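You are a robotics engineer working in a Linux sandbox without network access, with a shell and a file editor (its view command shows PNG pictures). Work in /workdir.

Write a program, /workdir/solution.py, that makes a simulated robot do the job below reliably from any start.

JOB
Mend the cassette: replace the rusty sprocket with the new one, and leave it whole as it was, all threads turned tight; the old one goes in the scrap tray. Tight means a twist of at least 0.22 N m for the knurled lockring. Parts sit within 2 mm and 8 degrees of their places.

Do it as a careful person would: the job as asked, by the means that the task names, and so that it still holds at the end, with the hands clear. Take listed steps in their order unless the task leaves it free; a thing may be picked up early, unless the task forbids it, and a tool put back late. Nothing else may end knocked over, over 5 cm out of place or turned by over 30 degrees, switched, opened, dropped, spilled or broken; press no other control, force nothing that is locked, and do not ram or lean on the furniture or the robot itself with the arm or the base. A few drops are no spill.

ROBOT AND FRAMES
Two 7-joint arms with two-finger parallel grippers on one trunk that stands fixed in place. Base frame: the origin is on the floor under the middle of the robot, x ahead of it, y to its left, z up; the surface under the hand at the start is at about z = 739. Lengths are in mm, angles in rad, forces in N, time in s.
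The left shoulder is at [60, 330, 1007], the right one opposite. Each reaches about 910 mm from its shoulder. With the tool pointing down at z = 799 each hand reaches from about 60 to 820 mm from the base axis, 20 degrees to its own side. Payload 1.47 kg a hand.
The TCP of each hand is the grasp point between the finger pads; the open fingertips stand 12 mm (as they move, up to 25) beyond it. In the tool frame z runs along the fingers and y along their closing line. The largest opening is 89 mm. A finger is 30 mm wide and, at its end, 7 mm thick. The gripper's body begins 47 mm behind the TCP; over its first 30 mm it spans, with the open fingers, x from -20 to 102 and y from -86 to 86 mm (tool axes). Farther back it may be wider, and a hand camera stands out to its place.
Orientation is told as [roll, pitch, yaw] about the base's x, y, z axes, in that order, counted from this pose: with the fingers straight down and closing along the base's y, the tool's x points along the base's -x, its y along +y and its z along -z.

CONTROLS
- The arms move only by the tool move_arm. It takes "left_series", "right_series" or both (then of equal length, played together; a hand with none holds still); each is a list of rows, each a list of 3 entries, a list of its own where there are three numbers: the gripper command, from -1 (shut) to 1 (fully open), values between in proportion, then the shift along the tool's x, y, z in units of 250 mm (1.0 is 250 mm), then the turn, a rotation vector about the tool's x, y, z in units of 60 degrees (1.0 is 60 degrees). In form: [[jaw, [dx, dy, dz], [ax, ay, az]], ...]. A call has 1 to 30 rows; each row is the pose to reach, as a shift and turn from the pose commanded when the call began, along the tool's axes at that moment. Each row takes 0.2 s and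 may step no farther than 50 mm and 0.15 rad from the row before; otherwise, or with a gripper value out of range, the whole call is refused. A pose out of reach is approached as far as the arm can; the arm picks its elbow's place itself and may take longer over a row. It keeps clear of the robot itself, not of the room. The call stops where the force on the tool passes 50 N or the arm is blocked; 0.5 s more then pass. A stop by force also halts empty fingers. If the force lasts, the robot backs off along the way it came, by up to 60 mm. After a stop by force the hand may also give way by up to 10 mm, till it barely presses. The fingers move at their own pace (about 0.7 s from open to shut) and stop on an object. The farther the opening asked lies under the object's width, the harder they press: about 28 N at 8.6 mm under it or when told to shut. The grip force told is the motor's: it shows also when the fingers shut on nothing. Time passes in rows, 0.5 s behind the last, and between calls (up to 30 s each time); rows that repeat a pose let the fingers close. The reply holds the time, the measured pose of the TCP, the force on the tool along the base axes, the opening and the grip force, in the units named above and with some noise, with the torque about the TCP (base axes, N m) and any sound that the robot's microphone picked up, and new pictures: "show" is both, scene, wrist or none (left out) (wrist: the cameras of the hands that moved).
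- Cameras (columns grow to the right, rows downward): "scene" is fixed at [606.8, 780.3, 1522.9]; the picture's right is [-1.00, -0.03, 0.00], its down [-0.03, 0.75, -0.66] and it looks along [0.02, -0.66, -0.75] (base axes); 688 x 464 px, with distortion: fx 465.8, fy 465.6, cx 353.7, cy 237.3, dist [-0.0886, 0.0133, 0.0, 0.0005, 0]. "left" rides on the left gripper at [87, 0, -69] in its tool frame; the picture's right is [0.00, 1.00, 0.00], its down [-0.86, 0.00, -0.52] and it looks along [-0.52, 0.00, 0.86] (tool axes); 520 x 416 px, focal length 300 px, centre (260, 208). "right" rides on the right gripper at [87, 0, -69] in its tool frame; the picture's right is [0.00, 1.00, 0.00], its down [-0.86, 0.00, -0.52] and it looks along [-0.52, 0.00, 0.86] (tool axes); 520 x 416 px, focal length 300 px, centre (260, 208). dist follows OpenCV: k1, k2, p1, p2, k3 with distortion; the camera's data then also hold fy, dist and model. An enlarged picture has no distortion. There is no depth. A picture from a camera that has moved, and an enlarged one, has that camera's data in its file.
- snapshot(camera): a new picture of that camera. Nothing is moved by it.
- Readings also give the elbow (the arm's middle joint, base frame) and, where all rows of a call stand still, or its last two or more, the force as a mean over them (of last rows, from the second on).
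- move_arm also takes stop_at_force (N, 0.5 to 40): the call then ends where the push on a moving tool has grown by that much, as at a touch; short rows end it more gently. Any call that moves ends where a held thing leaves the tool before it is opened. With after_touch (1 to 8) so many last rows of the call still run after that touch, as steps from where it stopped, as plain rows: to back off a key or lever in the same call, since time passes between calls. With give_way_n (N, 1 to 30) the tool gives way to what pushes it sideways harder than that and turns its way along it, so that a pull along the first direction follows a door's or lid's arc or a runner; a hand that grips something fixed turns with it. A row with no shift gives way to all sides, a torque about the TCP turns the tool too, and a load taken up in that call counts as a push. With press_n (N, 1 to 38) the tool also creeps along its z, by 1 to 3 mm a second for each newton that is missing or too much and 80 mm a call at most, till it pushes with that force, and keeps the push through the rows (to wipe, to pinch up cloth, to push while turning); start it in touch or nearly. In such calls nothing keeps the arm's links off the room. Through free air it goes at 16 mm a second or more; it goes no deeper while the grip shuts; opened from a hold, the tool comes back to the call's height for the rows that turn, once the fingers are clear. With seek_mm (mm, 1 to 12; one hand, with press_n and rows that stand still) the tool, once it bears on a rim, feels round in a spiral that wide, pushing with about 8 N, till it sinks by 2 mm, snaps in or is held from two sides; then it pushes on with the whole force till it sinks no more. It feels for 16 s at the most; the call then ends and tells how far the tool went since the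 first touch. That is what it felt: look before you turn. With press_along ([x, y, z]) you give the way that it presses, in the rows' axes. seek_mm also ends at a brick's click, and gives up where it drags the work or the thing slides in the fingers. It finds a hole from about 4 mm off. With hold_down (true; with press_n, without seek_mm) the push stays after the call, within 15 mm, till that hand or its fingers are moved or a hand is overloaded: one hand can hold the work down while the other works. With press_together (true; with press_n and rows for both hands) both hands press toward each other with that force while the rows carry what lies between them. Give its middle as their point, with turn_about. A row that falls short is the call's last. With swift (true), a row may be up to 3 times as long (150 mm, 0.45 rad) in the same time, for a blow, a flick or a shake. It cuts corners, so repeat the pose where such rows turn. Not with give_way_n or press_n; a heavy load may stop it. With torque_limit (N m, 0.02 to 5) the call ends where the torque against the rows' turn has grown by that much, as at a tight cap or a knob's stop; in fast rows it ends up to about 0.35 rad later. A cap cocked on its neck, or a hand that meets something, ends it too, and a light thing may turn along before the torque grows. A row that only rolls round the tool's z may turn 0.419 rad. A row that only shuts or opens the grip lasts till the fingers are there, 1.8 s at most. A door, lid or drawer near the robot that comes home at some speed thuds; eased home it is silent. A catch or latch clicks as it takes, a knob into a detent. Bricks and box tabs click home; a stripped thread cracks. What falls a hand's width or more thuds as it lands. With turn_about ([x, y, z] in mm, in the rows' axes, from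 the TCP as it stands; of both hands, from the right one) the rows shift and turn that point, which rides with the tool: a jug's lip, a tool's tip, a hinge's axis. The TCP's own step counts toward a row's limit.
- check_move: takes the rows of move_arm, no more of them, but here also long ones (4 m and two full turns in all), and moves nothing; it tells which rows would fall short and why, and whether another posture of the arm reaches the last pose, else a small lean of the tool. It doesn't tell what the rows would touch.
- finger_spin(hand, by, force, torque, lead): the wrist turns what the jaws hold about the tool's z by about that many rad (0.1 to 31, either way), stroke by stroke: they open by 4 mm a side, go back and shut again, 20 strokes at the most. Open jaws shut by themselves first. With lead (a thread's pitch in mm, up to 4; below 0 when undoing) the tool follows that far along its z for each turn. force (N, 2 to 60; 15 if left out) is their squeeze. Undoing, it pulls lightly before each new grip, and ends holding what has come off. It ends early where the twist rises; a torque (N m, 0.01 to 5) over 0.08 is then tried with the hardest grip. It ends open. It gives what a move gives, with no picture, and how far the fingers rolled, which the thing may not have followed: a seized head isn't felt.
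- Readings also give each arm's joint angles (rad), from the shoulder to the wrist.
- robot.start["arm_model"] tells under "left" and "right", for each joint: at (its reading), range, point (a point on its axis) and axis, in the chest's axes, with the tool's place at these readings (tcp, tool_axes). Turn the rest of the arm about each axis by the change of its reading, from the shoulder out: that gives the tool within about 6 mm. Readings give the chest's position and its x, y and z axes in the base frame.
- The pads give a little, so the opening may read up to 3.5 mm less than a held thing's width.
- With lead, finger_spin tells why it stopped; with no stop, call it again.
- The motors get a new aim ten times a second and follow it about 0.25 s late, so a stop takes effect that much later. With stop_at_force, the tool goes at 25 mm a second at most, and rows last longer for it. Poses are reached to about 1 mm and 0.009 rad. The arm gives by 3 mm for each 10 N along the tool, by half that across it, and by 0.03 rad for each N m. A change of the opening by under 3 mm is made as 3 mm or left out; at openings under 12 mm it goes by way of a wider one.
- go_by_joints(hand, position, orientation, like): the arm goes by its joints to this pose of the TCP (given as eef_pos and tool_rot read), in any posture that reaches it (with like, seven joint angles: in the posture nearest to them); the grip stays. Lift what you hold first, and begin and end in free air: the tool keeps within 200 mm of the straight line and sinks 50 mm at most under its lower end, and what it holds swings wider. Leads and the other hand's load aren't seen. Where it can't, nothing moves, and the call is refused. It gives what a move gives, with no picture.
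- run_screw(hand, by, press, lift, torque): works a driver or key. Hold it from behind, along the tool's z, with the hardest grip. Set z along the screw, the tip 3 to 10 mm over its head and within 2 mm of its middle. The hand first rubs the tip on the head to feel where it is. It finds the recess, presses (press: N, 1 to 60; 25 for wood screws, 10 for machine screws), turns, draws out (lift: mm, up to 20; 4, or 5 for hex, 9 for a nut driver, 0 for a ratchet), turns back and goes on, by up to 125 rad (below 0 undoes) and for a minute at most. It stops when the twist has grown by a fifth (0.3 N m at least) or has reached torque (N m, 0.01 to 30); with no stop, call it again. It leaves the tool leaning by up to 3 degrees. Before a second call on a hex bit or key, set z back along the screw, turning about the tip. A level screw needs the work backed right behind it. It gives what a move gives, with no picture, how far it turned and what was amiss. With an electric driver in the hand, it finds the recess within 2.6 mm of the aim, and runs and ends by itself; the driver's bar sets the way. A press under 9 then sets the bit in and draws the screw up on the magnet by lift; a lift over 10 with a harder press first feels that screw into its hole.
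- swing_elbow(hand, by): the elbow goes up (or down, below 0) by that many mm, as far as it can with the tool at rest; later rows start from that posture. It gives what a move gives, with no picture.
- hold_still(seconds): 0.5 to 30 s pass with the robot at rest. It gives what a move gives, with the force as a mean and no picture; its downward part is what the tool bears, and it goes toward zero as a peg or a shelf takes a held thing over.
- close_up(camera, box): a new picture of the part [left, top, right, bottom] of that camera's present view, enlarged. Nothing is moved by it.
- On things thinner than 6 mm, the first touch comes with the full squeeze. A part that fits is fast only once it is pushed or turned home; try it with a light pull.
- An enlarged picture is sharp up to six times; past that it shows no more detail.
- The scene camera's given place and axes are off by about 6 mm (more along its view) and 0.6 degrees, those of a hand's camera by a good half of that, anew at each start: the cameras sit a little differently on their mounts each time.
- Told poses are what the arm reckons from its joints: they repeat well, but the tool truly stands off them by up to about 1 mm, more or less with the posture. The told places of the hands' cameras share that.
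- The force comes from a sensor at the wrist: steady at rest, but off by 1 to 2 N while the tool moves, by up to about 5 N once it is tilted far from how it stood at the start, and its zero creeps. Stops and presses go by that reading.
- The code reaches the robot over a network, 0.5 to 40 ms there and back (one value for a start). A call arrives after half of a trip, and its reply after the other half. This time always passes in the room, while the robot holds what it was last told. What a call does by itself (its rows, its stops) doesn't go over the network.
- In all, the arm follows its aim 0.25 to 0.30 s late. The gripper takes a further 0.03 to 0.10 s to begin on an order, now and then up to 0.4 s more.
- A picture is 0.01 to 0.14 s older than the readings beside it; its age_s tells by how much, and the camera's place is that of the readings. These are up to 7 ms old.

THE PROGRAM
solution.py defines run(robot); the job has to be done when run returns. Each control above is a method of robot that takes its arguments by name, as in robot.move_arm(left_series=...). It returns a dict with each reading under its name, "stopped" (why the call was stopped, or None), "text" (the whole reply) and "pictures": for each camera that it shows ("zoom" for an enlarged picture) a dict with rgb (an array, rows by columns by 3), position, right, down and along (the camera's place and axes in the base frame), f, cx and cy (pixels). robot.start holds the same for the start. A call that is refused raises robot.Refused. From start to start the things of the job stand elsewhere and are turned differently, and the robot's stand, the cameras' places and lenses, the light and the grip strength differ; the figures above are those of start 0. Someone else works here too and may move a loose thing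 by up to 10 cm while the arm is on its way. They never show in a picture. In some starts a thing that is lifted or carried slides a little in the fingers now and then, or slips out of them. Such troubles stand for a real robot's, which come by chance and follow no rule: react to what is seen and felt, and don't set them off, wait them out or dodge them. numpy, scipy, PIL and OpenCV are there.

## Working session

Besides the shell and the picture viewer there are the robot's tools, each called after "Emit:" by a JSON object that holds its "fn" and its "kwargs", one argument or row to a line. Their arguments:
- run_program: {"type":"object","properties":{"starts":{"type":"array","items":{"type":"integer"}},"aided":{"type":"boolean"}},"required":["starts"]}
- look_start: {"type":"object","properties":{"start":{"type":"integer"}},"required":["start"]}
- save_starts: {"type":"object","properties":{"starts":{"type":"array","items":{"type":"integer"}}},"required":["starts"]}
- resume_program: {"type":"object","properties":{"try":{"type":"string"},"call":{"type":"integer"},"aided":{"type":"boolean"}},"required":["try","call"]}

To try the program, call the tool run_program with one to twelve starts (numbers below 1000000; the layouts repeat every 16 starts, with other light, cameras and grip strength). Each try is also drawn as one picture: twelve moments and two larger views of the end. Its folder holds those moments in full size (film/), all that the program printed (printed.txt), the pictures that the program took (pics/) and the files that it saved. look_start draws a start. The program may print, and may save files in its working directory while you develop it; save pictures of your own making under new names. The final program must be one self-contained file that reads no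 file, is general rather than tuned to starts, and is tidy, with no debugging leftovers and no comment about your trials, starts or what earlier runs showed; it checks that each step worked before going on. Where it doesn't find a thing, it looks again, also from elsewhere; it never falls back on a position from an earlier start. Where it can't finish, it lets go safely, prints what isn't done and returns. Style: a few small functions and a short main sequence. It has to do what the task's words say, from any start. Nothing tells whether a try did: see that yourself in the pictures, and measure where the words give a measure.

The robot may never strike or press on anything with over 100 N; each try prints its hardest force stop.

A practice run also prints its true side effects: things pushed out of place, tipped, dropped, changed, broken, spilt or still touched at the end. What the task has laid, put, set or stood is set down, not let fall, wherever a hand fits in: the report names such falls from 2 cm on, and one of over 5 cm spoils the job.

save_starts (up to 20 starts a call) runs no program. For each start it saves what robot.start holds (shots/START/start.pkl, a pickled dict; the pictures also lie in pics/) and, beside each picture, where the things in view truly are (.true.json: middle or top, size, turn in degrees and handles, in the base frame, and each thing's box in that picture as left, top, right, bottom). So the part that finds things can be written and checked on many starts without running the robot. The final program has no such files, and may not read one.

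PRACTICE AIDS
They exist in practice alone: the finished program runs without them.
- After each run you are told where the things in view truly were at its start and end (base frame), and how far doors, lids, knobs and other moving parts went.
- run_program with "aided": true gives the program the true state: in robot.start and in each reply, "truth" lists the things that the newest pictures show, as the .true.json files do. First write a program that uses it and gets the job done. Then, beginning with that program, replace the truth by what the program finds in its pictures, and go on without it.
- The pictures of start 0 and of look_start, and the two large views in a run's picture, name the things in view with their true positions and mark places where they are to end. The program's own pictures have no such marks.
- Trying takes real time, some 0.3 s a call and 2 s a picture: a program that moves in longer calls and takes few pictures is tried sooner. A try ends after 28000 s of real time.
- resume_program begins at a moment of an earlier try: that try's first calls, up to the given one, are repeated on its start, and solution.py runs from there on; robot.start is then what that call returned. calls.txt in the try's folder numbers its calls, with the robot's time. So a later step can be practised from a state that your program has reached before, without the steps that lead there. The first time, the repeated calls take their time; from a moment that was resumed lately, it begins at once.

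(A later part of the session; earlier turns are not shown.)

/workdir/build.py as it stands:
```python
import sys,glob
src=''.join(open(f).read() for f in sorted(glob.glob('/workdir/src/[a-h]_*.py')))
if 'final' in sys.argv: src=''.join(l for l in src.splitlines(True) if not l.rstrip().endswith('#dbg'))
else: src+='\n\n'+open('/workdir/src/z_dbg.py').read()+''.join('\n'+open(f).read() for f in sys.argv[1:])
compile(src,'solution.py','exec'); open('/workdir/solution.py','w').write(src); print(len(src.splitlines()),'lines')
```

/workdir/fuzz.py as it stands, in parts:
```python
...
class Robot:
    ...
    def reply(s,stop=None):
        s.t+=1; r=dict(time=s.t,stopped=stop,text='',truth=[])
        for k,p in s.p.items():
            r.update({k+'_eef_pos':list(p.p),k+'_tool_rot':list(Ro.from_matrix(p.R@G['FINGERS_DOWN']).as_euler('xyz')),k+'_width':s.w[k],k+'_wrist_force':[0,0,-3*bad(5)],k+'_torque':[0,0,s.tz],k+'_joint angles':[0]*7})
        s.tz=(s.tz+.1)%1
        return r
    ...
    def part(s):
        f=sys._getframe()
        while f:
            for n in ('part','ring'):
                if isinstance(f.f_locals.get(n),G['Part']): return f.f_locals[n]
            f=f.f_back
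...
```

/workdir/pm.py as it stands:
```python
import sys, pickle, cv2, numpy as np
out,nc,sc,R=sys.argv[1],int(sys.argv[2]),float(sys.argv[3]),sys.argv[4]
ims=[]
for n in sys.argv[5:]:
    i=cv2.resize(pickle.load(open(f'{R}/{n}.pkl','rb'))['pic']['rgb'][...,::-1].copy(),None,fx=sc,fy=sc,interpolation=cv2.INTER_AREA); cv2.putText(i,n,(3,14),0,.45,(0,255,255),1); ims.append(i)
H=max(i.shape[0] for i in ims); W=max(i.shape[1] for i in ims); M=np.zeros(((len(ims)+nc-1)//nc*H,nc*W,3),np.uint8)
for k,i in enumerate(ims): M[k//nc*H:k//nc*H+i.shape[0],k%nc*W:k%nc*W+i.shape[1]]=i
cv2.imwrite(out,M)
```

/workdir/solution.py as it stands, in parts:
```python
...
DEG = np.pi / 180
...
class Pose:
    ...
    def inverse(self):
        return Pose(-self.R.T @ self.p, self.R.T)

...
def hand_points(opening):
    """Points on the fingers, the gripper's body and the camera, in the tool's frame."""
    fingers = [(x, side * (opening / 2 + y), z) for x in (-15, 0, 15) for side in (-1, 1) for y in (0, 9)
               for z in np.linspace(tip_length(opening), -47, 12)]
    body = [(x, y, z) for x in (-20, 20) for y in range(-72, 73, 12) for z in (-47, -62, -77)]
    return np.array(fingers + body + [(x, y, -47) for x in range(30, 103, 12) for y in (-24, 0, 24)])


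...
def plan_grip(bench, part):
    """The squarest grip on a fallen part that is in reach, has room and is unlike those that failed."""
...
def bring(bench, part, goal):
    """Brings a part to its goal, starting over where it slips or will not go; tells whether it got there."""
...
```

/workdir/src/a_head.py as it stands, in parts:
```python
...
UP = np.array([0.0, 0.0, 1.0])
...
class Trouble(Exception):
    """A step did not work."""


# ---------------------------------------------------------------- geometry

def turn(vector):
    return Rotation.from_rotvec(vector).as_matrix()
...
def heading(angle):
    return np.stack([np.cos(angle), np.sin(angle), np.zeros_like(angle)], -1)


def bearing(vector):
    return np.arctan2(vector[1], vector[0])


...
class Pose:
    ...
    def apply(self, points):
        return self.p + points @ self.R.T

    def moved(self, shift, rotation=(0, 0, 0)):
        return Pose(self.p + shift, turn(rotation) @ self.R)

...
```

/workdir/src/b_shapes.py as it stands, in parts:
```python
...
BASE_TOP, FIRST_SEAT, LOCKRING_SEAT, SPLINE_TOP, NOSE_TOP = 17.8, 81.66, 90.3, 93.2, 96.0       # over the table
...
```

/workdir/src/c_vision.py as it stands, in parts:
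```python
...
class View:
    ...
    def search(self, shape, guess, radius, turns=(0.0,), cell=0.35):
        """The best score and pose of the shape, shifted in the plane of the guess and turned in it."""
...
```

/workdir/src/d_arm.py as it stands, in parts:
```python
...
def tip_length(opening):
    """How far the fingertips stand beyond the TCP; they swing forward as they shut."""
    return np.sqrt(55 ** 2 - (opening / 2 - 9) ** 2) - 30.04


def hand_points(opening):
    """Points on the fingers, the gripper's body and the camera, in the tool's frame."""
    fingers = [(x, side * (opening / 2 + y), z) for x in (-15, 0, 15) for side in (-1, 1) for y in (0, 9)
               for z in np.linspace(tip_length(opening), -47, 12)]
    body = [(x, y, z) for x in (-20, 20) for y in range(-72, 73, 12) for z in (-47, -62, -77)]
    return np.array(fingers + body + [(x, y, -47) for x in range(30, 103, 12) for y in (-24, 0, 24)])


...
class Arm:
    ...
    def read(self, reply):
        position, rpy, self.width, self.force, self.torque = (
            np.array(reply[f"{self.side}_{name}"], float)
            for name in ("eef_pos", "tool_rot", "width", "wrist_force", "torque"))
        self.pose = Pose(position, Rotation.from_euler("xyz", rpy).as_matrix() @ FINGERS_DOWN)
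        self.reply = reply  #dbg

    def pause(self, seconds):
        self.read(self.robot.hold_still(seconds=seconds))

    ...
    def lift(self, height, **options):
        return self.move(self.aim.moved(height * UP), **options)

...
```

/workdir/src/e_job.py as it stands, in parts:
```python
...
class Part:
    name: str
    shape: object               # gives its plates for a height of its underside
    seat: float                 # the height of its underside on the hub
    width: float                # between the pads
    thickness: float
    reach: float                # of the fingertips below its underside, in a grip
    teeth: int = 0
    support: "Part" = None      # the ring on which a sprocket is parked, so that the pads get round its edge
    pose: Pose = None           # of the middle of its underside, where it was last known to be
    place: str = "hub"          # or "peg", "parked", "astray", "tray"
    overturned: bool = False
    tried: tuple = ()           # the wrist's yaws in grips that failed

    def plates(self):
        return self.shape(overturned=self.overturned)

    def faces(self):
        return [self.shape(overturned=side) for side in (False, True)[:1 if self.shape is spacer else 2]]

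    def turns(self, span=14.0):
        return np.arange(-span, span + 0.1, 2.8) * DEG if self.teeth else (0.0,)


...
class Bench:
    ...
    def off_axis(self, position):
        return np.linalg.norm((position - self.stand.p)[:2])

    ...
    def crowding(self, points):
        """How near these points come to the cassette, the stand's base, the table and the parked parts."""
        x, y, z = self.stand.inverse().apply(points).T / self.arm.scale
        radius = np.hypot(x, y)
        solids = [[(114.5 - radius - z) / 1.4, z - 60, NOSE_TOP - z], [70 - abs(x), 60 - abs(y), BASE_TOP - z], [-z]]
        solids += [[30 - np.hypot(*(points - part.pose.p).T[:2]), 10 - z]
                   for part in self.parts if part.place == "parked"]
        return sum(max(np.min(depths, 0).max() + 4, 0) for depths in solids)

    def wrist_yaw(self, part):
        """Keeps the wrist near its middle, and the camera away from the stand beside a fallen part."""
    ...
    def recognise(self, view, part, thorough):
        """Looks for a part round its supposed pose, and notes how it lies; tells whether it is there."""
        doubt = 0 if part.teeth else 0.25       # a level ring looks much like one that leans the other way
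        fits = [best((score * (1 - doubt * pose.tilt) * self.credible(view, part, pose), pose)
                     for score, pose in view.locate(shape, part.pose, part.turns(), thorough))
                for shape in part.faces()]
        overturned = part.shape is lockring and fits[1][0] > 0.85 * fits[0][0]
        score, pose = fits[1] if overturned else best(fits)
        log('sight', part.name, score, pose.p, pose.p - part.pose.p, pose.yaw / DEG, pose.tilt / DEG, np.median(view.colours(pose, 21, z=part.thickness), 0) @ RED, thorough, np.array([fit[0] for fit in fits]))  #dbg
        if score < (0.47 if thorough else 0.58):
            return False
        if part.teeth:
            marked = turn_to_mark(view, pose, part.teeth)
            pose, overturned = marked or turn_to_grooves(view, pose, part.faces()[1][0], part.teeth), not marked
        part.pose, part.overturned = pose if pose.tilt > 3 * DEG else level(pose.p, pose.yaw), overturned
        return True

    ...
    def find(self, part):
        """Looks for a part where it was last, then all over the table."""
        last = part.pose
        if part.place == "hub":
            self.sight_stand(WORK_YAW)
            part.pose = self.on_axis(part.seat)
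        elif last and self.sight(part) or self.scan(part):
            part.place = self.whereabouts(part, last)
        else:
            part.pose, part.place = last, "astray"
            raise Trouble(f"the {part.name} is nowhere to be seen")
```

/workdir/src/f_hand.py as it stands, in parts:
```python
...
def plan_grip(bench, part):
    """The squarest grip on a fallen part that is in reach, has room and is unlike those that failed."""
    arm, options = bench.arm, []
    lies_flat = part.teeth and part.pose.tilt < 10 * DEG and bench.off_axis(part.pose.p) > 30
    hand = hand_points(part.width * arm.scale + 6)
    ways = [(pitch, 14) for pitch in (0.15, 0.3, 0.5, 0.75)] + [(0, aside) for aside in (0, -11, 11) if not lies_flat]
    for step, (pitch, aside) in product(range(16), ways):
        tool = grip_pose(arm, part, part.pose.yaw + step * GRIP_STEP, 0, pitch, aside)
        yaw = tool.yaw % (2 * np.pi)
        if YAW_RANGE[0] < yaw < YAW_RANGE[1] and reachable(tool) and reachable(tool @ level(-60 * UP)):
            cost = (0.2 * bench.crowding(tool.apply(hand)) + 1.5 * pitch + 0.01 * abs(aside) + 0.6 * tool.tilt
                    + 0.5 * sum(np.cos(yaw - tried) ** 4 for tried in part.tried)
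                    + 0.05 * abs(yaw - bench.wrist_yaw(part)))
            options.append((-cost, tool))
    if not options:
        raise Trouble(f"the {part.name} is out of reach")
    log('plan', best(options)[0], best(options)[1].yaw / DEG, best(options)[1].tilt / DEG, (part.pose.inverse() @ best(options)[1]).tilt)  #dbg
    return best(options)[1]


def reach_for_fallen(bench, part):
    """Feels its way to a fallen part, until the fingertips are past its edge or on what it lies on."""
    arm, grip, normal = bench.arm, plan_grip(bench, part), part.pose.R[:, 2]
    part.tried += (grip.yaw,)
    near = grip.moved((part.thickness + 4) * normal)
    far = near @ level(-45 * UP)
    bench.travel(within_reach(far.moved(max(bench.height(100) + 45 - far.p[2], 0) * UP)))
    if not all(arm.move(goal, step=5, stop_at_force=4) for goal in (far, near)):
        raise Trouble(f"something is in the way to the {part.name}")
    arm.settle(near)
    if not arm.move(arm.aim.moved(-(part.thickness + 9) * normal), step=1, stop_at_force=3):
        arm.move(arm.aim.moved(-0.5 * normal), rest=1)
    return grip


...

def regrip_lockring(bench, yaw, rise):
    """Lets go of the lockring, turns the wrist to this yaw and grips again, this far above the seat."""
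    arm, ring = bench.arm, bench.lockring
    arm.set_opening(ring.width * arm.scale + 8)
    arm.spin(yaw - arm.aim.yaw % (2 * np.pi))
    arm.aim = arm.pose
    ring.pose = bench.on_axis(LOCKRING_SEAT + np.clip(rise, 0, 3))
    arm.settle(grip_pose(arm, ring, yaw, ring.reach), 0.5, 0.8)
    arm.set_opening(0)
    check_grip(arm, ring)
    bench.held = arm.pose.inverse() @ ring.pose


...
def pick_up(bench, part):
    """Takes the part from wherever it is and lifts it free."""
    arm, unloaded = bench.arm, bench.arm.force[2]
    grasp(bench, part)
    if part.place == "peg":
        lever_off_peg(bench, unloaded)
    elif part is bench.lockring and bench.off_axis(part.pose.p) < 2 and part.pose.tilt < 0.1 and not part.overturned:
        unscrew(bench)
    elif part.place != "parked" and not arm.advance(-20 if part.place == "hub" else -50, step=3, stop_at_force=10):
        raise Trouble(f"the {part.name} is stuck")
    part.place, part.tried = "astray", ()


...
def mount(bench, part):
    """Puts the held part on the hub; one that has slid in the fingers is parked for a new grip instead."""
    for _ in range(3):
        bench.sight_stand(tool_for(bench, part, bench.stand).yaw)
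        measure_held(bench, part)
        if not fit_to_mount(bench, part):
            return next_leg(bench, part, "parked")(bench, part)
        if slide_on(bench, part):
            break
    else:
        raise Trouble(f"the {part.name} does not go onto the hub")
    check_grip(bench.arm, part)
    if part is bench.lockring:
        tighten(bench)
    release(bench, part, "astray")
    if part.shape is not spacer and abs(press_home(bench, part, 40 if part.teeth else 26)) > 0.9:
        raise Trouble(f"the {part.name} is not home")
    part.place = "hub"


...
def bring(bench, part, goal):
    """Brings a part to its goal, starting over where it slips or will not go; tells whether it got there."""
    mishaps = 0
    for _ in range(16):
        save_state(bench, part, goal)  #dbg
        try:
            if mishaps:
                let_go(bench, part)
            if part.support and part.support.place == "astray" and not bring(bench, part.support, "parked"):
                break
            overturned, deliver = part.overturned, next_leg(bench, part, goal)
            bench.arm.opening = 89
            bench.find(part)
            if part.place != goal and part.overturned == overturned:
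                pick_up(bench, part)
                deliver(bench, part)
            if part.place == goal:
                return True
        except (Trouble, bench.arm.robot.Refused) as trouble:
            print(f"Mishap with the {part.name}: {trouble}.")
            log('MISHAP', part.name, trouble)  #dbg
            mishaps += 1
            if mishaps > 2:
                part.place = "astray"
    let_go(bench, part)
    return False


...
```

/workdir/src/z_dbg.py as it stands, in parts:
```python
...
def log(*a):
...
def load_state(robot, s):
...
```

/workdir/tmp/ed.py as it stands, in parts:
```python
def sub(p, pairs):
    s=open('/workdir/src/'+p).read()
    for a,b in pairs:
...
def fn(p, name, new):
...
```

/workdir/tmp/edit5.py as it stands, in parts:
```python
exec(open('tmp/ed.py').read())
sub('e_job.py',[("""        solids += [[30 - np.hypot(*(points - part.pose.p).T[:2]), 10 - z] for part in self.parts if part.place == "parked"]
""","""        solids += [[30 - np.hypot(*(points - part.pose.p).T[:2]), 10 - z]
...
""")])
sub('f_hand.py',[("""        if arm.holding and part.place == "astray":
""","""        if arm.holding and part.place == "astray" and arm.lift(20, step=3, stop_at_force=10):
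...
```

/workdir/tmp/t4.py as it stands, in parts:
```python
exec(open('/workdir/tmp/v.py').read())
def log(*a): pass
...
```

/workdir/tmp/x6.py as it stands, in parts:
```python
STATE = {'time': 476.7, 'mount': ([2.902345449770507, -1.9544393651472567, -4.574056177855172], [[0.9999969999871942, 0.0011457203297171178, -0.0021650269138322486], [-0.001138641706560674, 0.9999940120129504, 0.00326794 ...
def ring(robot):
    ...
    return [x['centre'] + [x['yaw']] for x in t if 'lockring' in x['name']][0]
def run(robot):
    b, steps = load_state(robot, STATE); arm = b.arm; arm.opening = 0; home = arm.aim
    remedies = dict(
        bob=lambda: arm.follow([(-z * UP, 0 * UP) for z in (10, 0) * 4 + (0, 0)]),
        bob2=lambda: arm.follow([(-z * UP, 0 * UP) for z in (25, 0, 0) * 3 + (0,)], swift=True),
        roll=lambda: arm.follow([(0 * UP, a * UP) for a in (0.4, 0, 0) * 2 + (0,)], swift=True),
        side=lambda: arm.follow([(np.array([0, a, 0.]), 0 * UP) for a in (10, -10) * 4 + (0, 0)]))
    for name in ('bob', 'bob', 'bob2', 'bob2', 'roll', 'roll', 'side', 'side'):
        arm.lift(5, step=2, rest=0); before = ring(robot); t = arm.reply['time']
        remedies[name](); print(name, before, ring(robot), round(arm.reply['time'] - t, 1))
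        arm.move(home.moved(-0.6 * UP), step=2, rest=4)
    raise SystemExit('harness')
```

```bash
cd /workdir && rm -rf src_bak4 && cp -r src src_bak4 && cat tmp/ed.py && cat > tmp/p1.py <<'E'
import sys; sys.path.insert(0,'/workdir/tmp')
from ed import *
sub('a_head.py',[('''    """A step did not work."""
''','''    """A step did not work."""


class Lost(Trouble):
    """A part was not found anywhere on the table."""
''')])
sub('e_job.py',[
("    tried: tuple = ()           # the wrist's yaws in grips that failed","    tried: tuple = ()           # the tool's poses in grips that failed"),
("return sum(max(np.min(depths, 0).max() + 4, 0) for depths in solids)","return sum(max(np.min(depths, 0).max() + 4, 0) ** 2 for depths in solids)"),
("""        if score < (0.47 if thorough else 0.58):
""","""        faint = part.teeth and self.off_axis(pose.p) < 2        # against the sprockets below it
        if score < (0.37 if faint else 0.47 if thorough else 0.58):
"""),
('raise Trouble(f"the {part.name} is nowhere to be seen")','raise Lost(f"the {part.name} is nowhere to be seen")'),
])
sub('f_hand.py',[
("""    ways = [(pitch, 14) for pitch in (0.15, 0.3, 0.5, 0.75)] + [(0, aside) for aside in (0, -11, 11) if not lies_flat]
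""","""    ways = [*product((0.15, 0.3, 0.5, 0.75, 1.0), [14]), *product([0], [] if lies_flat else (0, -11, 11))]
"""),
("""            cost = (0.2 * bench.crowding(tool.apply(hand)) + 1.5 * pitch + 0.01 * abs(aside) + 0.6 * tool.tilt
                    + 0.5 * sum(np.cos(yaw - tried) ** 4 for tried in part.tried)
                    + 0.05 * abs(yaw - bench.wrist_yaw(part)))
""","""            likeness = np.reshape([np.diag(tool.R.T @ tried.R) for tried in part.tried], (-1, 3))
            cost = (0.05 * bench.crowding(tool.apply(hand) - part.reach * part.pose.R[:, 2])
                    + 1.5 * pitch + 0.01 * abs(aside) + 0.6 * tool.tilt + 0.05 * abs(yaw - bench.wrist_yaw(part))
                    + 0.4 * np.sum(np.maximum(likeness[:, 0], 0) ** 8 + likeness[:, 1] ** 4))
"""),
("part.tried += (grip.yaw,)","part.tried += (grip,)"),
("-(part.thickness + 9) * normal","-(part.thickness + part.reach + 7) * normal"),
('''def regrip_lockring(''','''def lift_off_ring(bench, ring):
    """Lifts a sprocket a little, and goes no higher while the ring on which it was parked clings to it."""
    arm, shape = bench.arm, ring.plates()
    arm.lift(14, step=4, rest=2)
    for _ in range(5):
        view = arm.view(ring.pose.p, 48)
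        lying, hanging = (view.search(shape, ring.pose.moved(rise * UP), 4)[0] for rise in (0, 14))
        log('ring', ring.name, lying, hanging)  #dbg
        if lying > hanging:
            return
        arm.pause(5)


def regrip_lockring('''),
("""    elif part is bench.lockring and bench.off_axis""","""    elif part.place == "parked" and part.support:
        lift_off_ring(bench, part.support)
    elif part is bench.lockring and bench.off_axis"""),
("40 if part.teeth else 26)) > 0.9:","40 if part.teeth else 26)) > 1.25:"),
("""            mishaps += 1
            if mishaps > 2:
                part.place = "astray"
""","""            mishaps += 5 if isinstance(trouble, Lost) else 1
            if mishaps > 14:
                break
            if mishaps > 2:
                part.place = "astray"
"""),
])
E
python3 tmp/p1.py && python3 - <<'E'
s=open('/workdir/tmp/x6.py').read()
s=s[:s.index("def run")]+'''def run(robot):
    b, steps = load_state(robot, STATE); arm = b.arm; arm.opening = 0; home = arm.aim
    lift_off_ring(b, b.lockring); print(ring(robot), arm.reply['time'])
    raise SystemExit('harness')
'''
open('/workdir/tmp/x6.py','w').write(s)
E
python3 build.py tmp/x6.py
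```

```text
def sub(p, pairs):
    s=open('/workdir/src/'+p).read()
    for a,b in pairs:
        assert s.count(a)==1,(p,a,s.count(a))
        s=s.replace(a,b)
    open('/workdir/src/'+p,'w').write(s)
def fn(p, name, new):
    "replace a top-level function or a method"
    import re
    s=open('/workdir/src/'+p).read()
    m=re.search(r'^( *)def '+name+r'\(', s, re.M); ind=m.group(1)
    e=re.compile(r'\n+(?= {0,%d}[^\s)])'%len(ind)).search(s, m.end())
    end=e.start() if e else len(s.rstrip('\n'))
    s=s[:m.start()]+new.strip('\n')+s[end:] if new.strip() else s[:m.start()]+s[e.end():]
    open('/workdir/src/'+p,'w').write(s)
1297 lines
```

Emit:
{"fn": "resume_program", "kwargs": {
  "try": "031_start129",
  "call": 321,
  "aided": true
}}

```text
start 129: the program crashed; ended at 497 s after 7 calls; force stops 0; side effects: wc sprocket is still touched; picture: runs/036_start129/film.png
truly, at the start (base frame, mm): riveted sprocket cluster middle [694.0, 75.0, 798.0], turned -99.0 degrees; sixteen tooth sprocket middle [694.0, 75.0, 806.0], turned -99.0 degrees; new sprocket middle [709.0, 406.0, 748.0], turned -49.0 degrees; thirteen tooth sprocket middle [694.0, 75.0, 816.0], turned -99.0 degrees; twelve tooth sprocket middle [694.0, 75.0, 821.0], turned -99.0 degrees; knurled lockring middle [694.0, 75.0, 824.0], turned 157.0 degrees; rusty sprocket middle [694.0, 75.0, 811.0], turned -99.0 degrees; scrap top [638.0, -166.0, 734.0], turned -123.0 degrees; scrap tray middle [638.0, -166.0, 744.0], turned -123.0 degrees; cassette stand middle [694.0, 75.0, 777.0], turned -99.0 degrees
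truly, at the end (base frame, mm): riveted sprocket cluster middle [694.0, 75.0, 798.0], turned -99.0 degrees; sixteen tooth sprocket middle [694.0, 75.0, 806.0], turned -99.0 degrees; new sprocket middle [694.0, 75.0, 811.0], turned -99.0 degrees; thirteen tooth sprocket middle [693.0, 75.0, 816.0], turned -99.0 degrees; spacer ring middle [694.0, 74.0, 818.0], turned -90.0 degrees; twelve tooth sprocket middle [533.0, 54.0, 754.0], turned -90.0 degrees; knurled lockring middle [534.0, 49.0, 735.0], turned 148.0 degrees; rusty sprocket middle [640.0, -166.0, 735.0], turned -40.0 degrees; scrap top [638.0, -166.0, 734.0], turned -123.0 degrees; cassette stand middle [694.0, 75.0, 777.0], turned -99.0 degrees; scrap tray middle [638.0, -166.0, 744.0], turned -123.0 degrees; sprocket board middle [737.0, 316.0, 740.0], turned -99.0 degrees; cassette leaflet middle [900.0, 26.0, 863.0], turned -100.0 degrees
[534.0, 49.0, 735.0, 148.0] 496.7
harness
```

```bash
cd /workdir && cat runs/036_start129/log.txt | cut -c1-120; python3 pm.py /tmp/a.png 2 0.8 runs/036_start129 v001 v002; grep -n ' 44[0-9]\.\| 52[0-9]\.\| 53[0-2]\.' runs/031_start131/calls.txt; awk '/STATE 11 /,/STATE 12 /' runs/031_start131/log.txt | tail -12 | cut -c1-120;  grep -n ' 45[0-3]\.' runs/031_start126/calls.txt; grep -n ' 51[01]\.' runs/031_start129/calls.txt
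```

```text
      t=491.1 [533.1  54.6 772.9] yaw=90.6 w=50.4 [ 0.2 -0.3 -0.4] Tz=-0.02 [ 0.3  0.5 -0.9]  
   picture 1
ring lockring 0.22 0.42
   picture 2
ring lockring 0.48 0.26
303:303 441.4 s move_arm
304:304 442.4 s move_arm
305:305 444.0 s move_arm
306:306 445.2 s move_arm
307:307 446.6 s move_arm
308:308 448.6 s hold_still
309:309 449.6 s move_arm
349:349 523.9 s move_arm
350:350 527.2 s move_arm
351:351 528.4 s move_arm
352:352 528.4 s close_up
353:353 532.4 s move_arm
scan 0.37 [655.17 106.83 762.92] 25.78
      t=523.9 [528.9 129.4 927.7] yaw=-159.8 w=88.7 [0.4 0.2 1.2] Tz=0.0 [-1.5 -0.7  0.3]  
      t=527.2 [655.5 106.1 878.8] yaw=-49.5 w=88.7 [ 0.4 -0.1  0.6] Tz=0.0 [-2.  -1.1  2.1]  
      t=528.4 [655.4 107.2 878.9] yaw=-49.6 w=88.7 [0.3 0.2 0.7] Tz=0.0 [-2.  -1.1  2.1]  
   picture 58
sight upper spacer 0.92 [659.01 105.35 751.8 ] [  3.85  -1.47 -11.11] -0.0 0.78 0.01 True [0.92]
plan -2.25 -45.0 0.0 0.0
      t=532.4 [651.8 113.2 878.8] yaw=-45.1 w=45.9 [0.5 0.1 0.6] Tz=0.01 [-2.  -1.1  2.2]  
      t=535.1 [650.8 113.4 827.5] yaw=-45.1 w=45.9 [0.5 0.1 0.8] Tz=0.0 [-2.  -1.2  2.2] {'stop_at_force': 4} 
      t=536.5 [651.5 113.2 821. ] yaw=-45.1 w=46.5 [0.  0.4 2.4] Tz=-0.01 [-2.  -1.2  2.2] {'stop_at_force': 4} stopped 
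MISHAP upper spacer something is in the way to the upper spacer
STATE 12 upper spacer astray -> hub t=536.5
312:312 450.7 s move_arm
313:313 451.9 s move_arm
314:314 452.8 s move_arm
342:342 510.5 s move_arm
```

View /tmp/a.png

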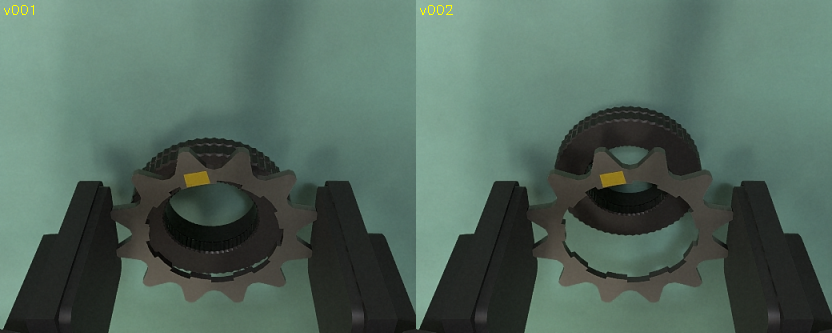

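```bash
cd /workdir && cat > mkres <<'E'
#!/bin/bash
# mkres rundir statenumber [nsteps]
echo "STATE = $(cat runs/$1/state$2.txt)" > tmp/x7.py
cat >> tmp/x7.py <<F
def run(robot):
    b, steps = load_state(robot, STATE)
    for part, goal in steps[:${3:-99}]:
        print(part.name, goal, bring(b, part, goal))
    raise SystemExit('harness')
F
python3 build.py tmp/x7.py
E
chmod +x mkres; ./mkres 031_start131 12 1; cat > tmp/pl.py <<'E'
import sys,os; os.chdir('/tmp'); sys.path.insert(0,'/workdir')
from solution import *
import solution as S
class R:
    def hold_still(s,seconds): return {f'{a}_{k}':v for a in ('left','right') for k,v in dict(eef_pos=[0,0,0],tool_rot=[0,0,0],width=0,wrist_force=[0,0,0],torque=[0,0,0]).items()}
for run_,k in (('031_start131',12),('031_start129',13),('031_start129',17),('031_start126',10)):
    b,steps=load_state(R(),eval(open(f'/workdir/runs/{run_}/state{k}.txt').read())); part=steps[0][0]
    print(run_,part.name)
    for _ in range(4):
        g=plan_grip(b,part); part.tried+=(g,); rel=g.inverse()@part.pose
        print('  yaw %.0f tilt %.0f rel tilt %.0f'%(g.yaw/DEG%360,g.tilt/DEG,rel.tilt/DEG),rel.p.round(), b.crowding(g.apply(hand_points(part.width+6))).round(1))
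E
python3 tmp/pl.py
```

```text
1294 lines
031_start131 upper spacer
  yaw 135 tilt 57 rel tilt 57 [-14.   0.  24.] 21.6
  yaw 292 tilt 0 rel tilt 0 [-11.  -0.  24.] 64.1
  yaw 315 tilt 0 rel tilt 0 [-11.   0.  24.] 64.1
  yaw 112 tilt 57 rel tilt 57 [-14.   0.  24.] 24.7
031_start129 12 tooth sprocketTraceback (most recent call last):
  File "/workdir/tmp/pl.py", line 11, in <module>
    print('  yaw %.0f tilt %.0f rel tilt %.0f'%(g.yaw/DEG%360,g.tilt/DEG,rel.tilt/DEG),rel.p.round(), b.crowding(g.apply(hand_points(part.width+6))).round(1))
                                                                                                      ^^^^^^^^^^^^^^^^^^^^^^^^^^^^^^^^^^^^^^^^^^^^^^^^^^^^
AttributeError: 'int' object has no attribute 'round'
```

```bash
cd /workdir && python3 - <<'E'
import sys; sys.path.insert(0,'/workdir/tmp')
from ed import *
sub('e_job.py',[("[(114.5 - radius - z) / 1.4, z - 60, NOSE_TOP - z]","[114 - radius - z, 3 * (z - 60), NOSE_TOP - z]")])
sub('d_arm.py',[("""    fingers = [(x, side * (opening / 2 + y), z) for x in (-15, 0, 15) for side in (-1, 1) for y in (0, 9)
               for z in np.linspace(tip_length(opening), -47, 12)]""","""    fingers = [(x, side * (opening / 2 + y), z) for x in np.linspace(-15, 15, 9) for side in (-1, 1) for y in (0, 9)
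               for z in np.linspace(tip_length(opening), -47, 30)]""")])
E
./mkres 031_start131 12 1; sed -i 's/b.crowding(g.apply(hand_points(part.width+6))).round(1)/round(b.crowding(g.apply(hand_points(part.width+6))))/' tmp/pl.py; python3 tmp/pl.py
```

```text
1294 lines
031_start131 upper spacer
  yaw 135 tilt 57 rel tilt 57 [-14.   0.  24.] 21
  yaw 112 tilt 57 rel tilt 57 [-14.   0.  24.] 23
  yaw 135 tilt 57 rel tilt 57 [-14.   0.  24.] 21
  yaw 112 tilt 57 rel tilt 57 [-14.   0.  24.] 23
031_start129 12 tooth sprocket
  yaw 268 tilt 16 rel tilt 0 [-11.   0.  23.] 0
  yaw 88 tilt 16 rel tilt 0 [11.  0. 23.] 3
  yaw 246 tilt 16 rel tilt 0 [-11.  -0.  23.] 1
  yaw 88 tilt 16 rel tilt 0 [11.  0. 23.] 3
031_start129 lockring
  yaw 90 tilt 7 rel tilt 0 [ 0.  0. 24.] 12
  yaw 158 tilt 7 rel tilt 0 [ 0.  0. 24.] 22
  yaw 45 tilt 7 rel tilt 0 [-0. -0. 24.] 0
  yaw 203 tilt 7 rel tilt 0 [-0. -0. 24.] 2
031_start126 13 tooth sprocket
  yaw 93 tilt 0 rel tilt 0 [ 0.  0. 22.] 0
  yaw 26 tilt 0 rel tilt 0 [ 0.  0. 22.] 0
  yaw 161 tilt 0 rel tilt 0 [ 0.  0. 22.] 0
  yaw 228 tilt 0 rel tilt 0 [ 0.  0. 22.] 0
```

Emit:
{"fn": "resume_program", "kwargs": {
  "try": "031_start131",
  "call": 352,
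  "aided": true
}}

```text
start 131: the program crashed; ended at 613 s after 50 calls; force stops 0; side effects: none; picture: runs/037_start131/film.png
truly, at the start (base frame, mm): riveted sprocket cluster middle [687.0, 69.0, 803.0], turned -101.0 degrees; sixteen tooth sprocket middle [688.0, 69.0, 811.0], turned -101.0 degrees; new sprocket middle [716.0, 410.0, 753.0], turned -51.0 degrees; thirteen tooth sprocket middle [688.0, 69.0, 821.0], turned -101.0 degrees; twelve tooth sprocket middle [688.0, 69.0, 826.0], turned -101.0 degrees; knurled lockring middle [687.0, 69.0, 829.0], turned -101.0 degrees; rusty sprocket middle [688.0, 69.0, 816.0], turned -101.0 degrees; scrap top [670.0, -109.0, 738.0], turned -127.0 degrees; scrap tray middle [670.0, -109.0, 748.0], turned -127.0 degrees; cassette stand middle [687.0, 69.0, 782.0], turned -101.0 degrees
truly, at the end (base frame, mm): riveted sprocket cluster middle [688.0, 69.0, 803.0], turned -101.0 degrees; sixteen tooth sprocket middle [688.0, 69.0, 811.0], turned -101.0 degrees; new sprocket middle [687.0, 69.0, 816.0], turned -101.0 degrees; thirteen tooth sprocket middle [687.0, 69.0, 821.0], turned -101.0 degrees; spacer ring middle [687.0, 69.0, 824.0], turned -172.0 degrees; twelve tooth sprocket middle [527.0, 50.0, 745.0], turned -90.0 degrees; knurled lockring middle [528.0, 46.0, 739.0], turned -156.0 degrees; rusty sprocket middle [671.0, -108.0, 739.0], turned -36.0 degrees; scrap top [670.0, -109.0, 738.0], turned -127.0 degrees; cassette stand middle [688.0, 69.0, 782.0], turned -101.0 degrees; scrap tray middle [670.0, -109.0, 748.0], turned -127.0 degrees; cassette leaflet middle [964.0, 21.0, 867.0], turned -108.0 degrees; sprocket board middle [740.0, 309.0, 745.0], turned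 -101.0 degrees
upper spacer hub True
harness
```

```bash
cd /workdir && ./lg 037_start131; ./mkres 031_start129 12 1
```

```text
STATE 1 upper spacer astray -> hub t=530.4
spot -10.0 -94.0 63.12
sight upper spacer 0.94 [658.78 105.43 752.  ] [-0.23  0.08  0.2 ] 0.0 0.75 -0.01 True [0.94]
plan -3.3 135.0 57.3 1.0
depth [ 0.64 -0.15  0.85]
grasped upper spacer 41.16 [-15.35   0.45  24.07] [-0.6  0.5  3.8]
held upper spacer 0.95 [-15.52  -0.08  23.68] [-0.17 -0.53 -0.39] [0.06 0.33 0.08]
released upper spacer [562.32 -36.05 735.38] 1.07
STATE 2 upper spacer parked -> hub t=584.2
sight upper spacer 0.98 [562.13 -36.26 734.55] [-0.19 -0.2  -0.83] -61.81 0.52 -0.21 False [0.98]
depth [ 0.34  0.12 -0.56]
grasped upper spacer 41.16 [-0.26  0.65 24.15] [0.9 0.3 3.1]
stand 0.53 0.53 [687.59  69.   734.32] -100.87
held upper spacer 0.92 [-0.16 -0.14 23.87] [ 0.1  -0.79 -0.28] [ 0.09 -0.23  0.  ]
overhang 0.02 1.42
gap upper spacer 0.6 [-0.05  0.13  0.9 ] 33.34 [ 0.1 -0.3  0.6]
gap upper spacer 1.0 [-0.1  -0.34  0.8 ] 33.85 [-0.1  0.2  4.2]
released upper spacer [687.49  68.66 822.83] 88.53
1294 lines
```

Emit:
{"fn": "resume_program", "kwargs": {
  "try": "031_start129",
  "call": 342,
  "aided": true
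}}

```text
start 129: the program crashed; ended at 1053 s after 247 calls; force stops 0; side effects: none; picture: runs/038_start129/film.png
truly, at the start (base frame, mm): riveted sprocket cluster middle [694.0, 75.0, 798.0], turned -99.0 degrees; sixteen tooth sprocket middle [694.0, 75.0, 806.0], turned -99.0 degrees; new sprocket middle [709.0, 406.0, 748.0], turned -49.0 degrees; thirteen tooth sprocket middle [694.0, 75.0, 816.0], turned -99.0 degrees; twelve tooth sprocket middle [694.0, 75.0, 821.0], turned -99.0 degrees; knurled lockring middle [694.0, 75.0, 824.0], turned 157.0 degrees; rusty sprocket middle [694.0, 75.0, 811.0], turned -99.0 degrees; scrap top [638.0, -166.0, 734.0], turned -123.0 degrees; scrap tray middle [638.0, -166.0, 744.0], turned -123.0 degrees; cassette stand middle [694.0, 75.0, 777.0], turned -99.0 degrees
truly, at the end (base frame, mm): riveted sprocket cluster middle [694.0, 75.0, 798.0], turned -99.0 degrees; sixteen tooth sprocket middle [694.0, 75.0, 806.0], turned -99.0 degrees; new sprocket middle [694.0, 75.0, 811.0], turned -99.0 degrees; thirteen tooth sprocket middle [694.0, 75.0, 816.0], turned -99.0 degrees; spacer ring middle [694.0, 75.0, 818.0], turned -90.0 degrees; twelve tooth sprocket middle [774.0, 68.0, 731.0], turned -125.0 degrees; knurled lockring middle [777.0, 40.0, 736.0], turned 25.0 degrees; rusty sprocket middle [640.0, -166.0, 735.0], turned -40.0 degrees; scrap top [638.0, -166.0, 734.0], turned -123.0 degrees; cassette stand middle [694.0, 75.0, 777.0], turned -99.0 degrees; cassette leaflet middle [910.0, 24.0, 863.0], turned -100.0 degrees; sprocket board middle [737.0, 316.0, 740.0], turned -99.0 degrees; scrap tray middle [638.0, -166.0, 744.0], turned -123.0 degrees
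Mishap with the 12 tooth sprocket: something is in the way to the 12 tooth sprocket.
Mishap with the 12 tooth sprocket: something is in the way to the 12 tooth sprocket.
Mishap with the 12 tooth sprocket: the fingers do not get round the 12 tooth sprocket.
Mishap with the 12 tooth sprocket: something is in the way to the 12 tooth sprocket.
Mishap with the 12 tooth sprocket: something is in the way to the 12 tooth sprocket.
Mishap with the 12 tooth sprocket: something is in the way to the 12 tooth sprocket.
Mishap with the 12 tooth sprocket: something is in the way to the 12 tooth sprocket.
Mishap with the 12 tooth sprocket: something is in the way to the 12 tooth sprocket.
Mishap with the 12 tooth sprocket: something is in the way to the 12 tooth sprocket.
Mishap with the 12 tooth sprocket: the fingers do not get round the 12 tooth sprocket.
Mishap with the 12 tooth sprocket: the fingers do not get round the 12 tooth sprocket.
Mishap with the 12 tooth sprocket: something is in the way to the 12 tooth sprocket.
Mishap with the 12 tooth sprocket: the fingers do not get round the 12 tooth sprocket.
Mishap with the 12 tooth sprocket: the 12 tooth sprocket is not squarely in the fingers.
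Mishap with the 12 tooth sprocket: something is in the way to the 12 tooth sprocket.
12 tooth sprocket hub False
harness
```

```bash
cd /workdir && ./lg 038_start129 130 | grep -v '^   mark\|^scan\|^   grooves' | head -48; python3 -c "
import re
L=open('runs/038_start129/log.txt').read().split('\n')
i=[k for k,l in enumerate(L) if l.startswith('STATE 2')][0]
print('\n'.join(l[:110] for l in L[:14]))"
```

```text
STATE 1 12 tooth sprocket astray -> hub t=512.5
sight 12 tooth sprocket 0.2 [691.8   70.41 818.94] [-1.88 -4.12 -0.71] -94.15 1.25 0.05 True [0.19 0.2 ]
sight 12 tooth sprocket 0.76 [777.23  55.62 728.43] [ 0.23 -0.39 -3.29] 4.59 1.03 0.03 True [0.76 0.7 ]
STATE 2 12 tooth sprocket astray -> hub t=532.8
spot 0.0 0.0 101.58
sight 12 tooth sprocket 0.9 [777.1   55.66 728.22] [-0.13  0.05 -0.21] -145.47 2.02 0.04 True [0.77 0.9 ]
plan -3.22 169.53 17.19 0.3
MISHAP 12 tooth sprocket something is in the way to the 12 tooth sprocket
STATE 3 12 tooth sprocket astray -> hub t=565.2
spot 0.0 0.0 101.58
sight 12 tooth sprocket 0.68 [783.94  56.6  728.33] [6.84 0.94 0.11] -145.65 1.57 0.03 True [0.56 0.68]
plan -3.67 146.85 17.19 0.3
MISHAP 12 tooth sprocket something is in the way to the 12 tooth sprocket
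STATE 4 12 tooth sprocket astray -> hub t=596.6
spot 0.0 0.0 101.97
sight 12 tooth sprocket 0.7 [783.58  56.48 728.28] [-0.36 -0.12 -0.05] -145.69 1.84 0.04 True [0.6 0.7]
plan -4.49 169.31 17.19 0.3
depth [ 0.83 -0.53  7.36]
MISHAP 12 tooth sprocket the fingers do not get round the 12 tooth sprocket
STATE 5 12 tooth sprocket astray -> hub t=631.5
spot 0.0 0.0 101.58
sight 12 tooth sprocket 0.7 [782.46  58.38 728.42] [-1.13  1.91  0.14] -145.53 1.69 0.04 True [0.6 0.7]
plan -4.26 -168.03 17.19 0.3
MISHAP 12 tooth sprocket something is in the way to the 12 tooth sprocket
STATE 6 12 tooth sprocket astray -> hub t=663.4
spot 0.0 0.0 101.58
sight 12 tooth sprocket 0.7 [782.4   58.32 728.25] [-0.05 -0.07 -0.17] -145.54 1.67 0.04 True [0.6 0.7]
plan -5.18 -168.04 17.19 0.3
MISHAP 12 tooth sprocket something is in the way to the 12 tooth sprocket
STATE 7 12 tooth sprocket astray -> hub t=696.0
spot 0.0 0.0 101.58
sight 12 tooth sprocket 0.7 [782.23  58.24 728.31] [-0.17 -0.08  0.05] -146.08 2.04 0.04 True [0.6 0.7]
plan -5.24 146.42 17.19 0.3
MISHAP 12 tooth sprocket something is in the way to the 12 tooth sprocket
STATE 8 12 tooth sprocket astray -> hub t=727.4
spot 0.0 0.0 101.58
sight 12 tooth sprocket 0.71 [782.42  58.15 728.35] [ 0.19 -0.08  0.05] -146.04 2.02 0.04 True [0.63 0.71]
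plan -6.01 146.46 17.19 0.3
MISHAP 12 tooth sprocket something is in the way to the 12 tooth sprocket
STATE 9 12 tooth sprocket astray -> hub t=758.6
spot 0.0 0.0 101.58
sight 12 tooth sprocket 0.74 [782.31  58.13 728.45] [-0.11 -0.02  0.09] -146.12 1.55 -0.01 True [0.64 0.74]
plan -6.14 -168.62 17.19 0.3
MISHAP 12 tooth sprocket something is in the way to the 12 tooth sprocket
STATE 10 12 tooth sprocket astray -> hub t=792.2
spot 0.0 0.0 101.58
sight 12 tooth sprocket 0.75 [782.28  58.25 728.23] [-0.03  0.12 -0.22] -146.15 1.86 0.01 True [0.63 0.75]
plan -7.03 146.35 17.19 0.3
STATE 1 12 tooth sprocket astray -> hub t=512.5
      t=513.9 [686.9  75.3 864. ] yaw=89.8 w=88.8 [ 0.3 -0.1 -0.1] Tz=-0.02 [ 0.3  0.9 -1.1]  
   picture 1
sight 12 tooth sprocket 0.2 [691.8   70.41 818.94] [-1.88 -4.12 -0.71] -94.15 1.25 0.05 True [0.19 0.2 ]
      t=523.0 [686.3  75.4 873. ] yaw=89.8 w=88.8 [ 0.  -0.2 -0.4] Tz=-0.02 [ 0.3  0.9 -1.1]  
      t=525.2 [694.3 126.2 971.5] yaw=90.2 w=88.8 [ 0.4  0.2 -0.1] Tz=-0.04 [-0.1  0.7 -1.4]  
      t=526.4 [694.3 126.2 971.4] yaw=90.2 w=88.8 [ 0.3  0.2 -0.1] Tz=-0.03 [-0.1  0.7 -1.4]  
   picture 2
scan 0.71 [777.    56.   731.72] 0.0
      t=531.6 [722.1  77.  872.8] yaw=166.8 w=88.8 [ 0.1 -0.1  0. ] Tz=-0.02 [0.4 1.1 0.1]  
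      t=532.8 [722.2  77.  873.1] yaw=166.8 w=88.8 [-0.1 -0.1  0.1] Tz=-0.02 [0.4 1.1 0.1]  
   picture 3
sight 12 tooth sprocket 0.76 [777.23  55.62 728.43] [ 0.23 -0.39 -3.29] 4.59 1.03 0.03 True [0.76 0.7 ]
   mark [0.05 0.05] 6
```

View /workdir/runs/038_start129/film.png

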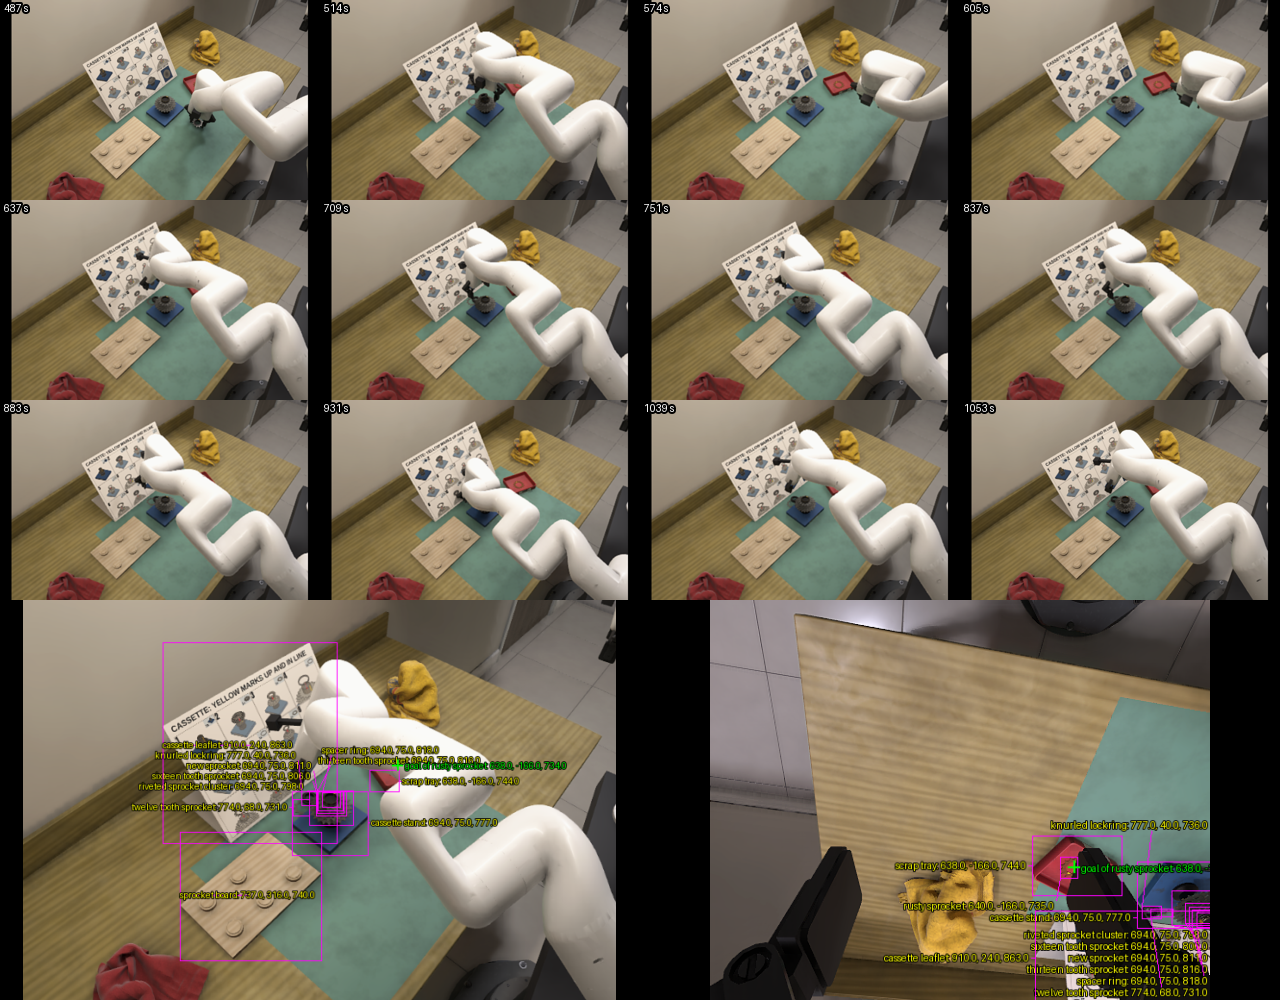

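```bash
cd /workdir && python3 - <<'E'
import sys; sys.path.insert(0,'/workdir/tmp')
from ed import *
fn('e_job.py','crowding','''
    def crowding(self, points):
        """How near these points come to the cassette, its base, the table, what stands behind and the parked parts."""
        x, y, z = self.stand.inverse().apply(points).T / self.arm.scale
        radius, behind = np.hypot(x, y), (points - self.stand.p) @ heading(bearing(self.stand.p))
        solids = [[114 - radius - z, 3 * (z - 60), NOSE_TOP - z], [70 - abs(x), 60 - abs(y), BASE_TOP - z],
                  [-z], [0.1 * (behind - 160)]]
        solids += [[30 - np.hypot(*(points - part.pose.p).T[:2]), 10 - z]
                   for part in self.parts if part.place == "parked"]
        return sum(max(np.min(depths, 0).max() + 4, 0) ** 2 for depths in solids)
''')
E
python3 build.py && python3 fuzz.py 6 | tail -8
```

```text
1288 lines
The cassette is mended and tight.

6 done
not run: [(446, 'except self.robot.Refused as refusal:'), (447, 'print("No change of posture:", refusal)'), (475, 'self.move(self.aim.moved(gain * np.clip('), (593, 'arm.unfold(above)'), (596, 'arm.aim = arm.pose'), (627, 'continue'), (780, 'return'), (794, 'return "peg"'), (808, 'part.pose, part.place = last, "astray"'), (809, 'raise Lost(f"the {part.name} is nowhere '), (924, 'arm, upright = bench.arm, bench.arm.aim'), (925, 'for side, press in ((1, 6), (-1, 6), (1,'), (926, 'shoulder = level(bench.held.p + (0, 19 *'), (927, 'arm.move(arm.aim, rest=4, press_n=press)'), (928, 'arm.move(arm.aim @ shoulder.moved(0, (11'), (929, 'arm.lift(8 + press, step=3, rest=3)'), (931, 'arm.aim = arm.pose'), (932, 'if arm.force[2] > unloaded - 1.4:'), (933, 'return'), (934, 'arm.move(upright, step=2, swing=0.04)'), (948, 'arm.pause(5)'), (981, 'lever_off_peg(bench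, unloaded)'), (1072, 'arm.move(tool.moved(65 * UP))'), (1073, 'bench.find_tray()'), (1208, 'break')]/workdir/solution.py:331: RuntimeWarning: overflow encountered in multiply
  room = cell * cv2.distanceTransform(np.uint8(covered & ~rough), cv2.DIST_L2, 5)
/workdir/solution.py:412: UserWarning: Gimbal lock detected. Setting third angle to zero since it is not possible to uniquely determine all angles.
  reply = self.robot.move_arm(**{f"{self.side}_series": rows}, **options)
/workdir/solution.py:442: UserWarning: Gimbal lock detected. Setting third angle to zero since it is not possible to uniquely determine all angles.
  self.read(self.robot.go_by_joints(hand=self.side, position=list(goal.p), orientation=list(rpy),
```

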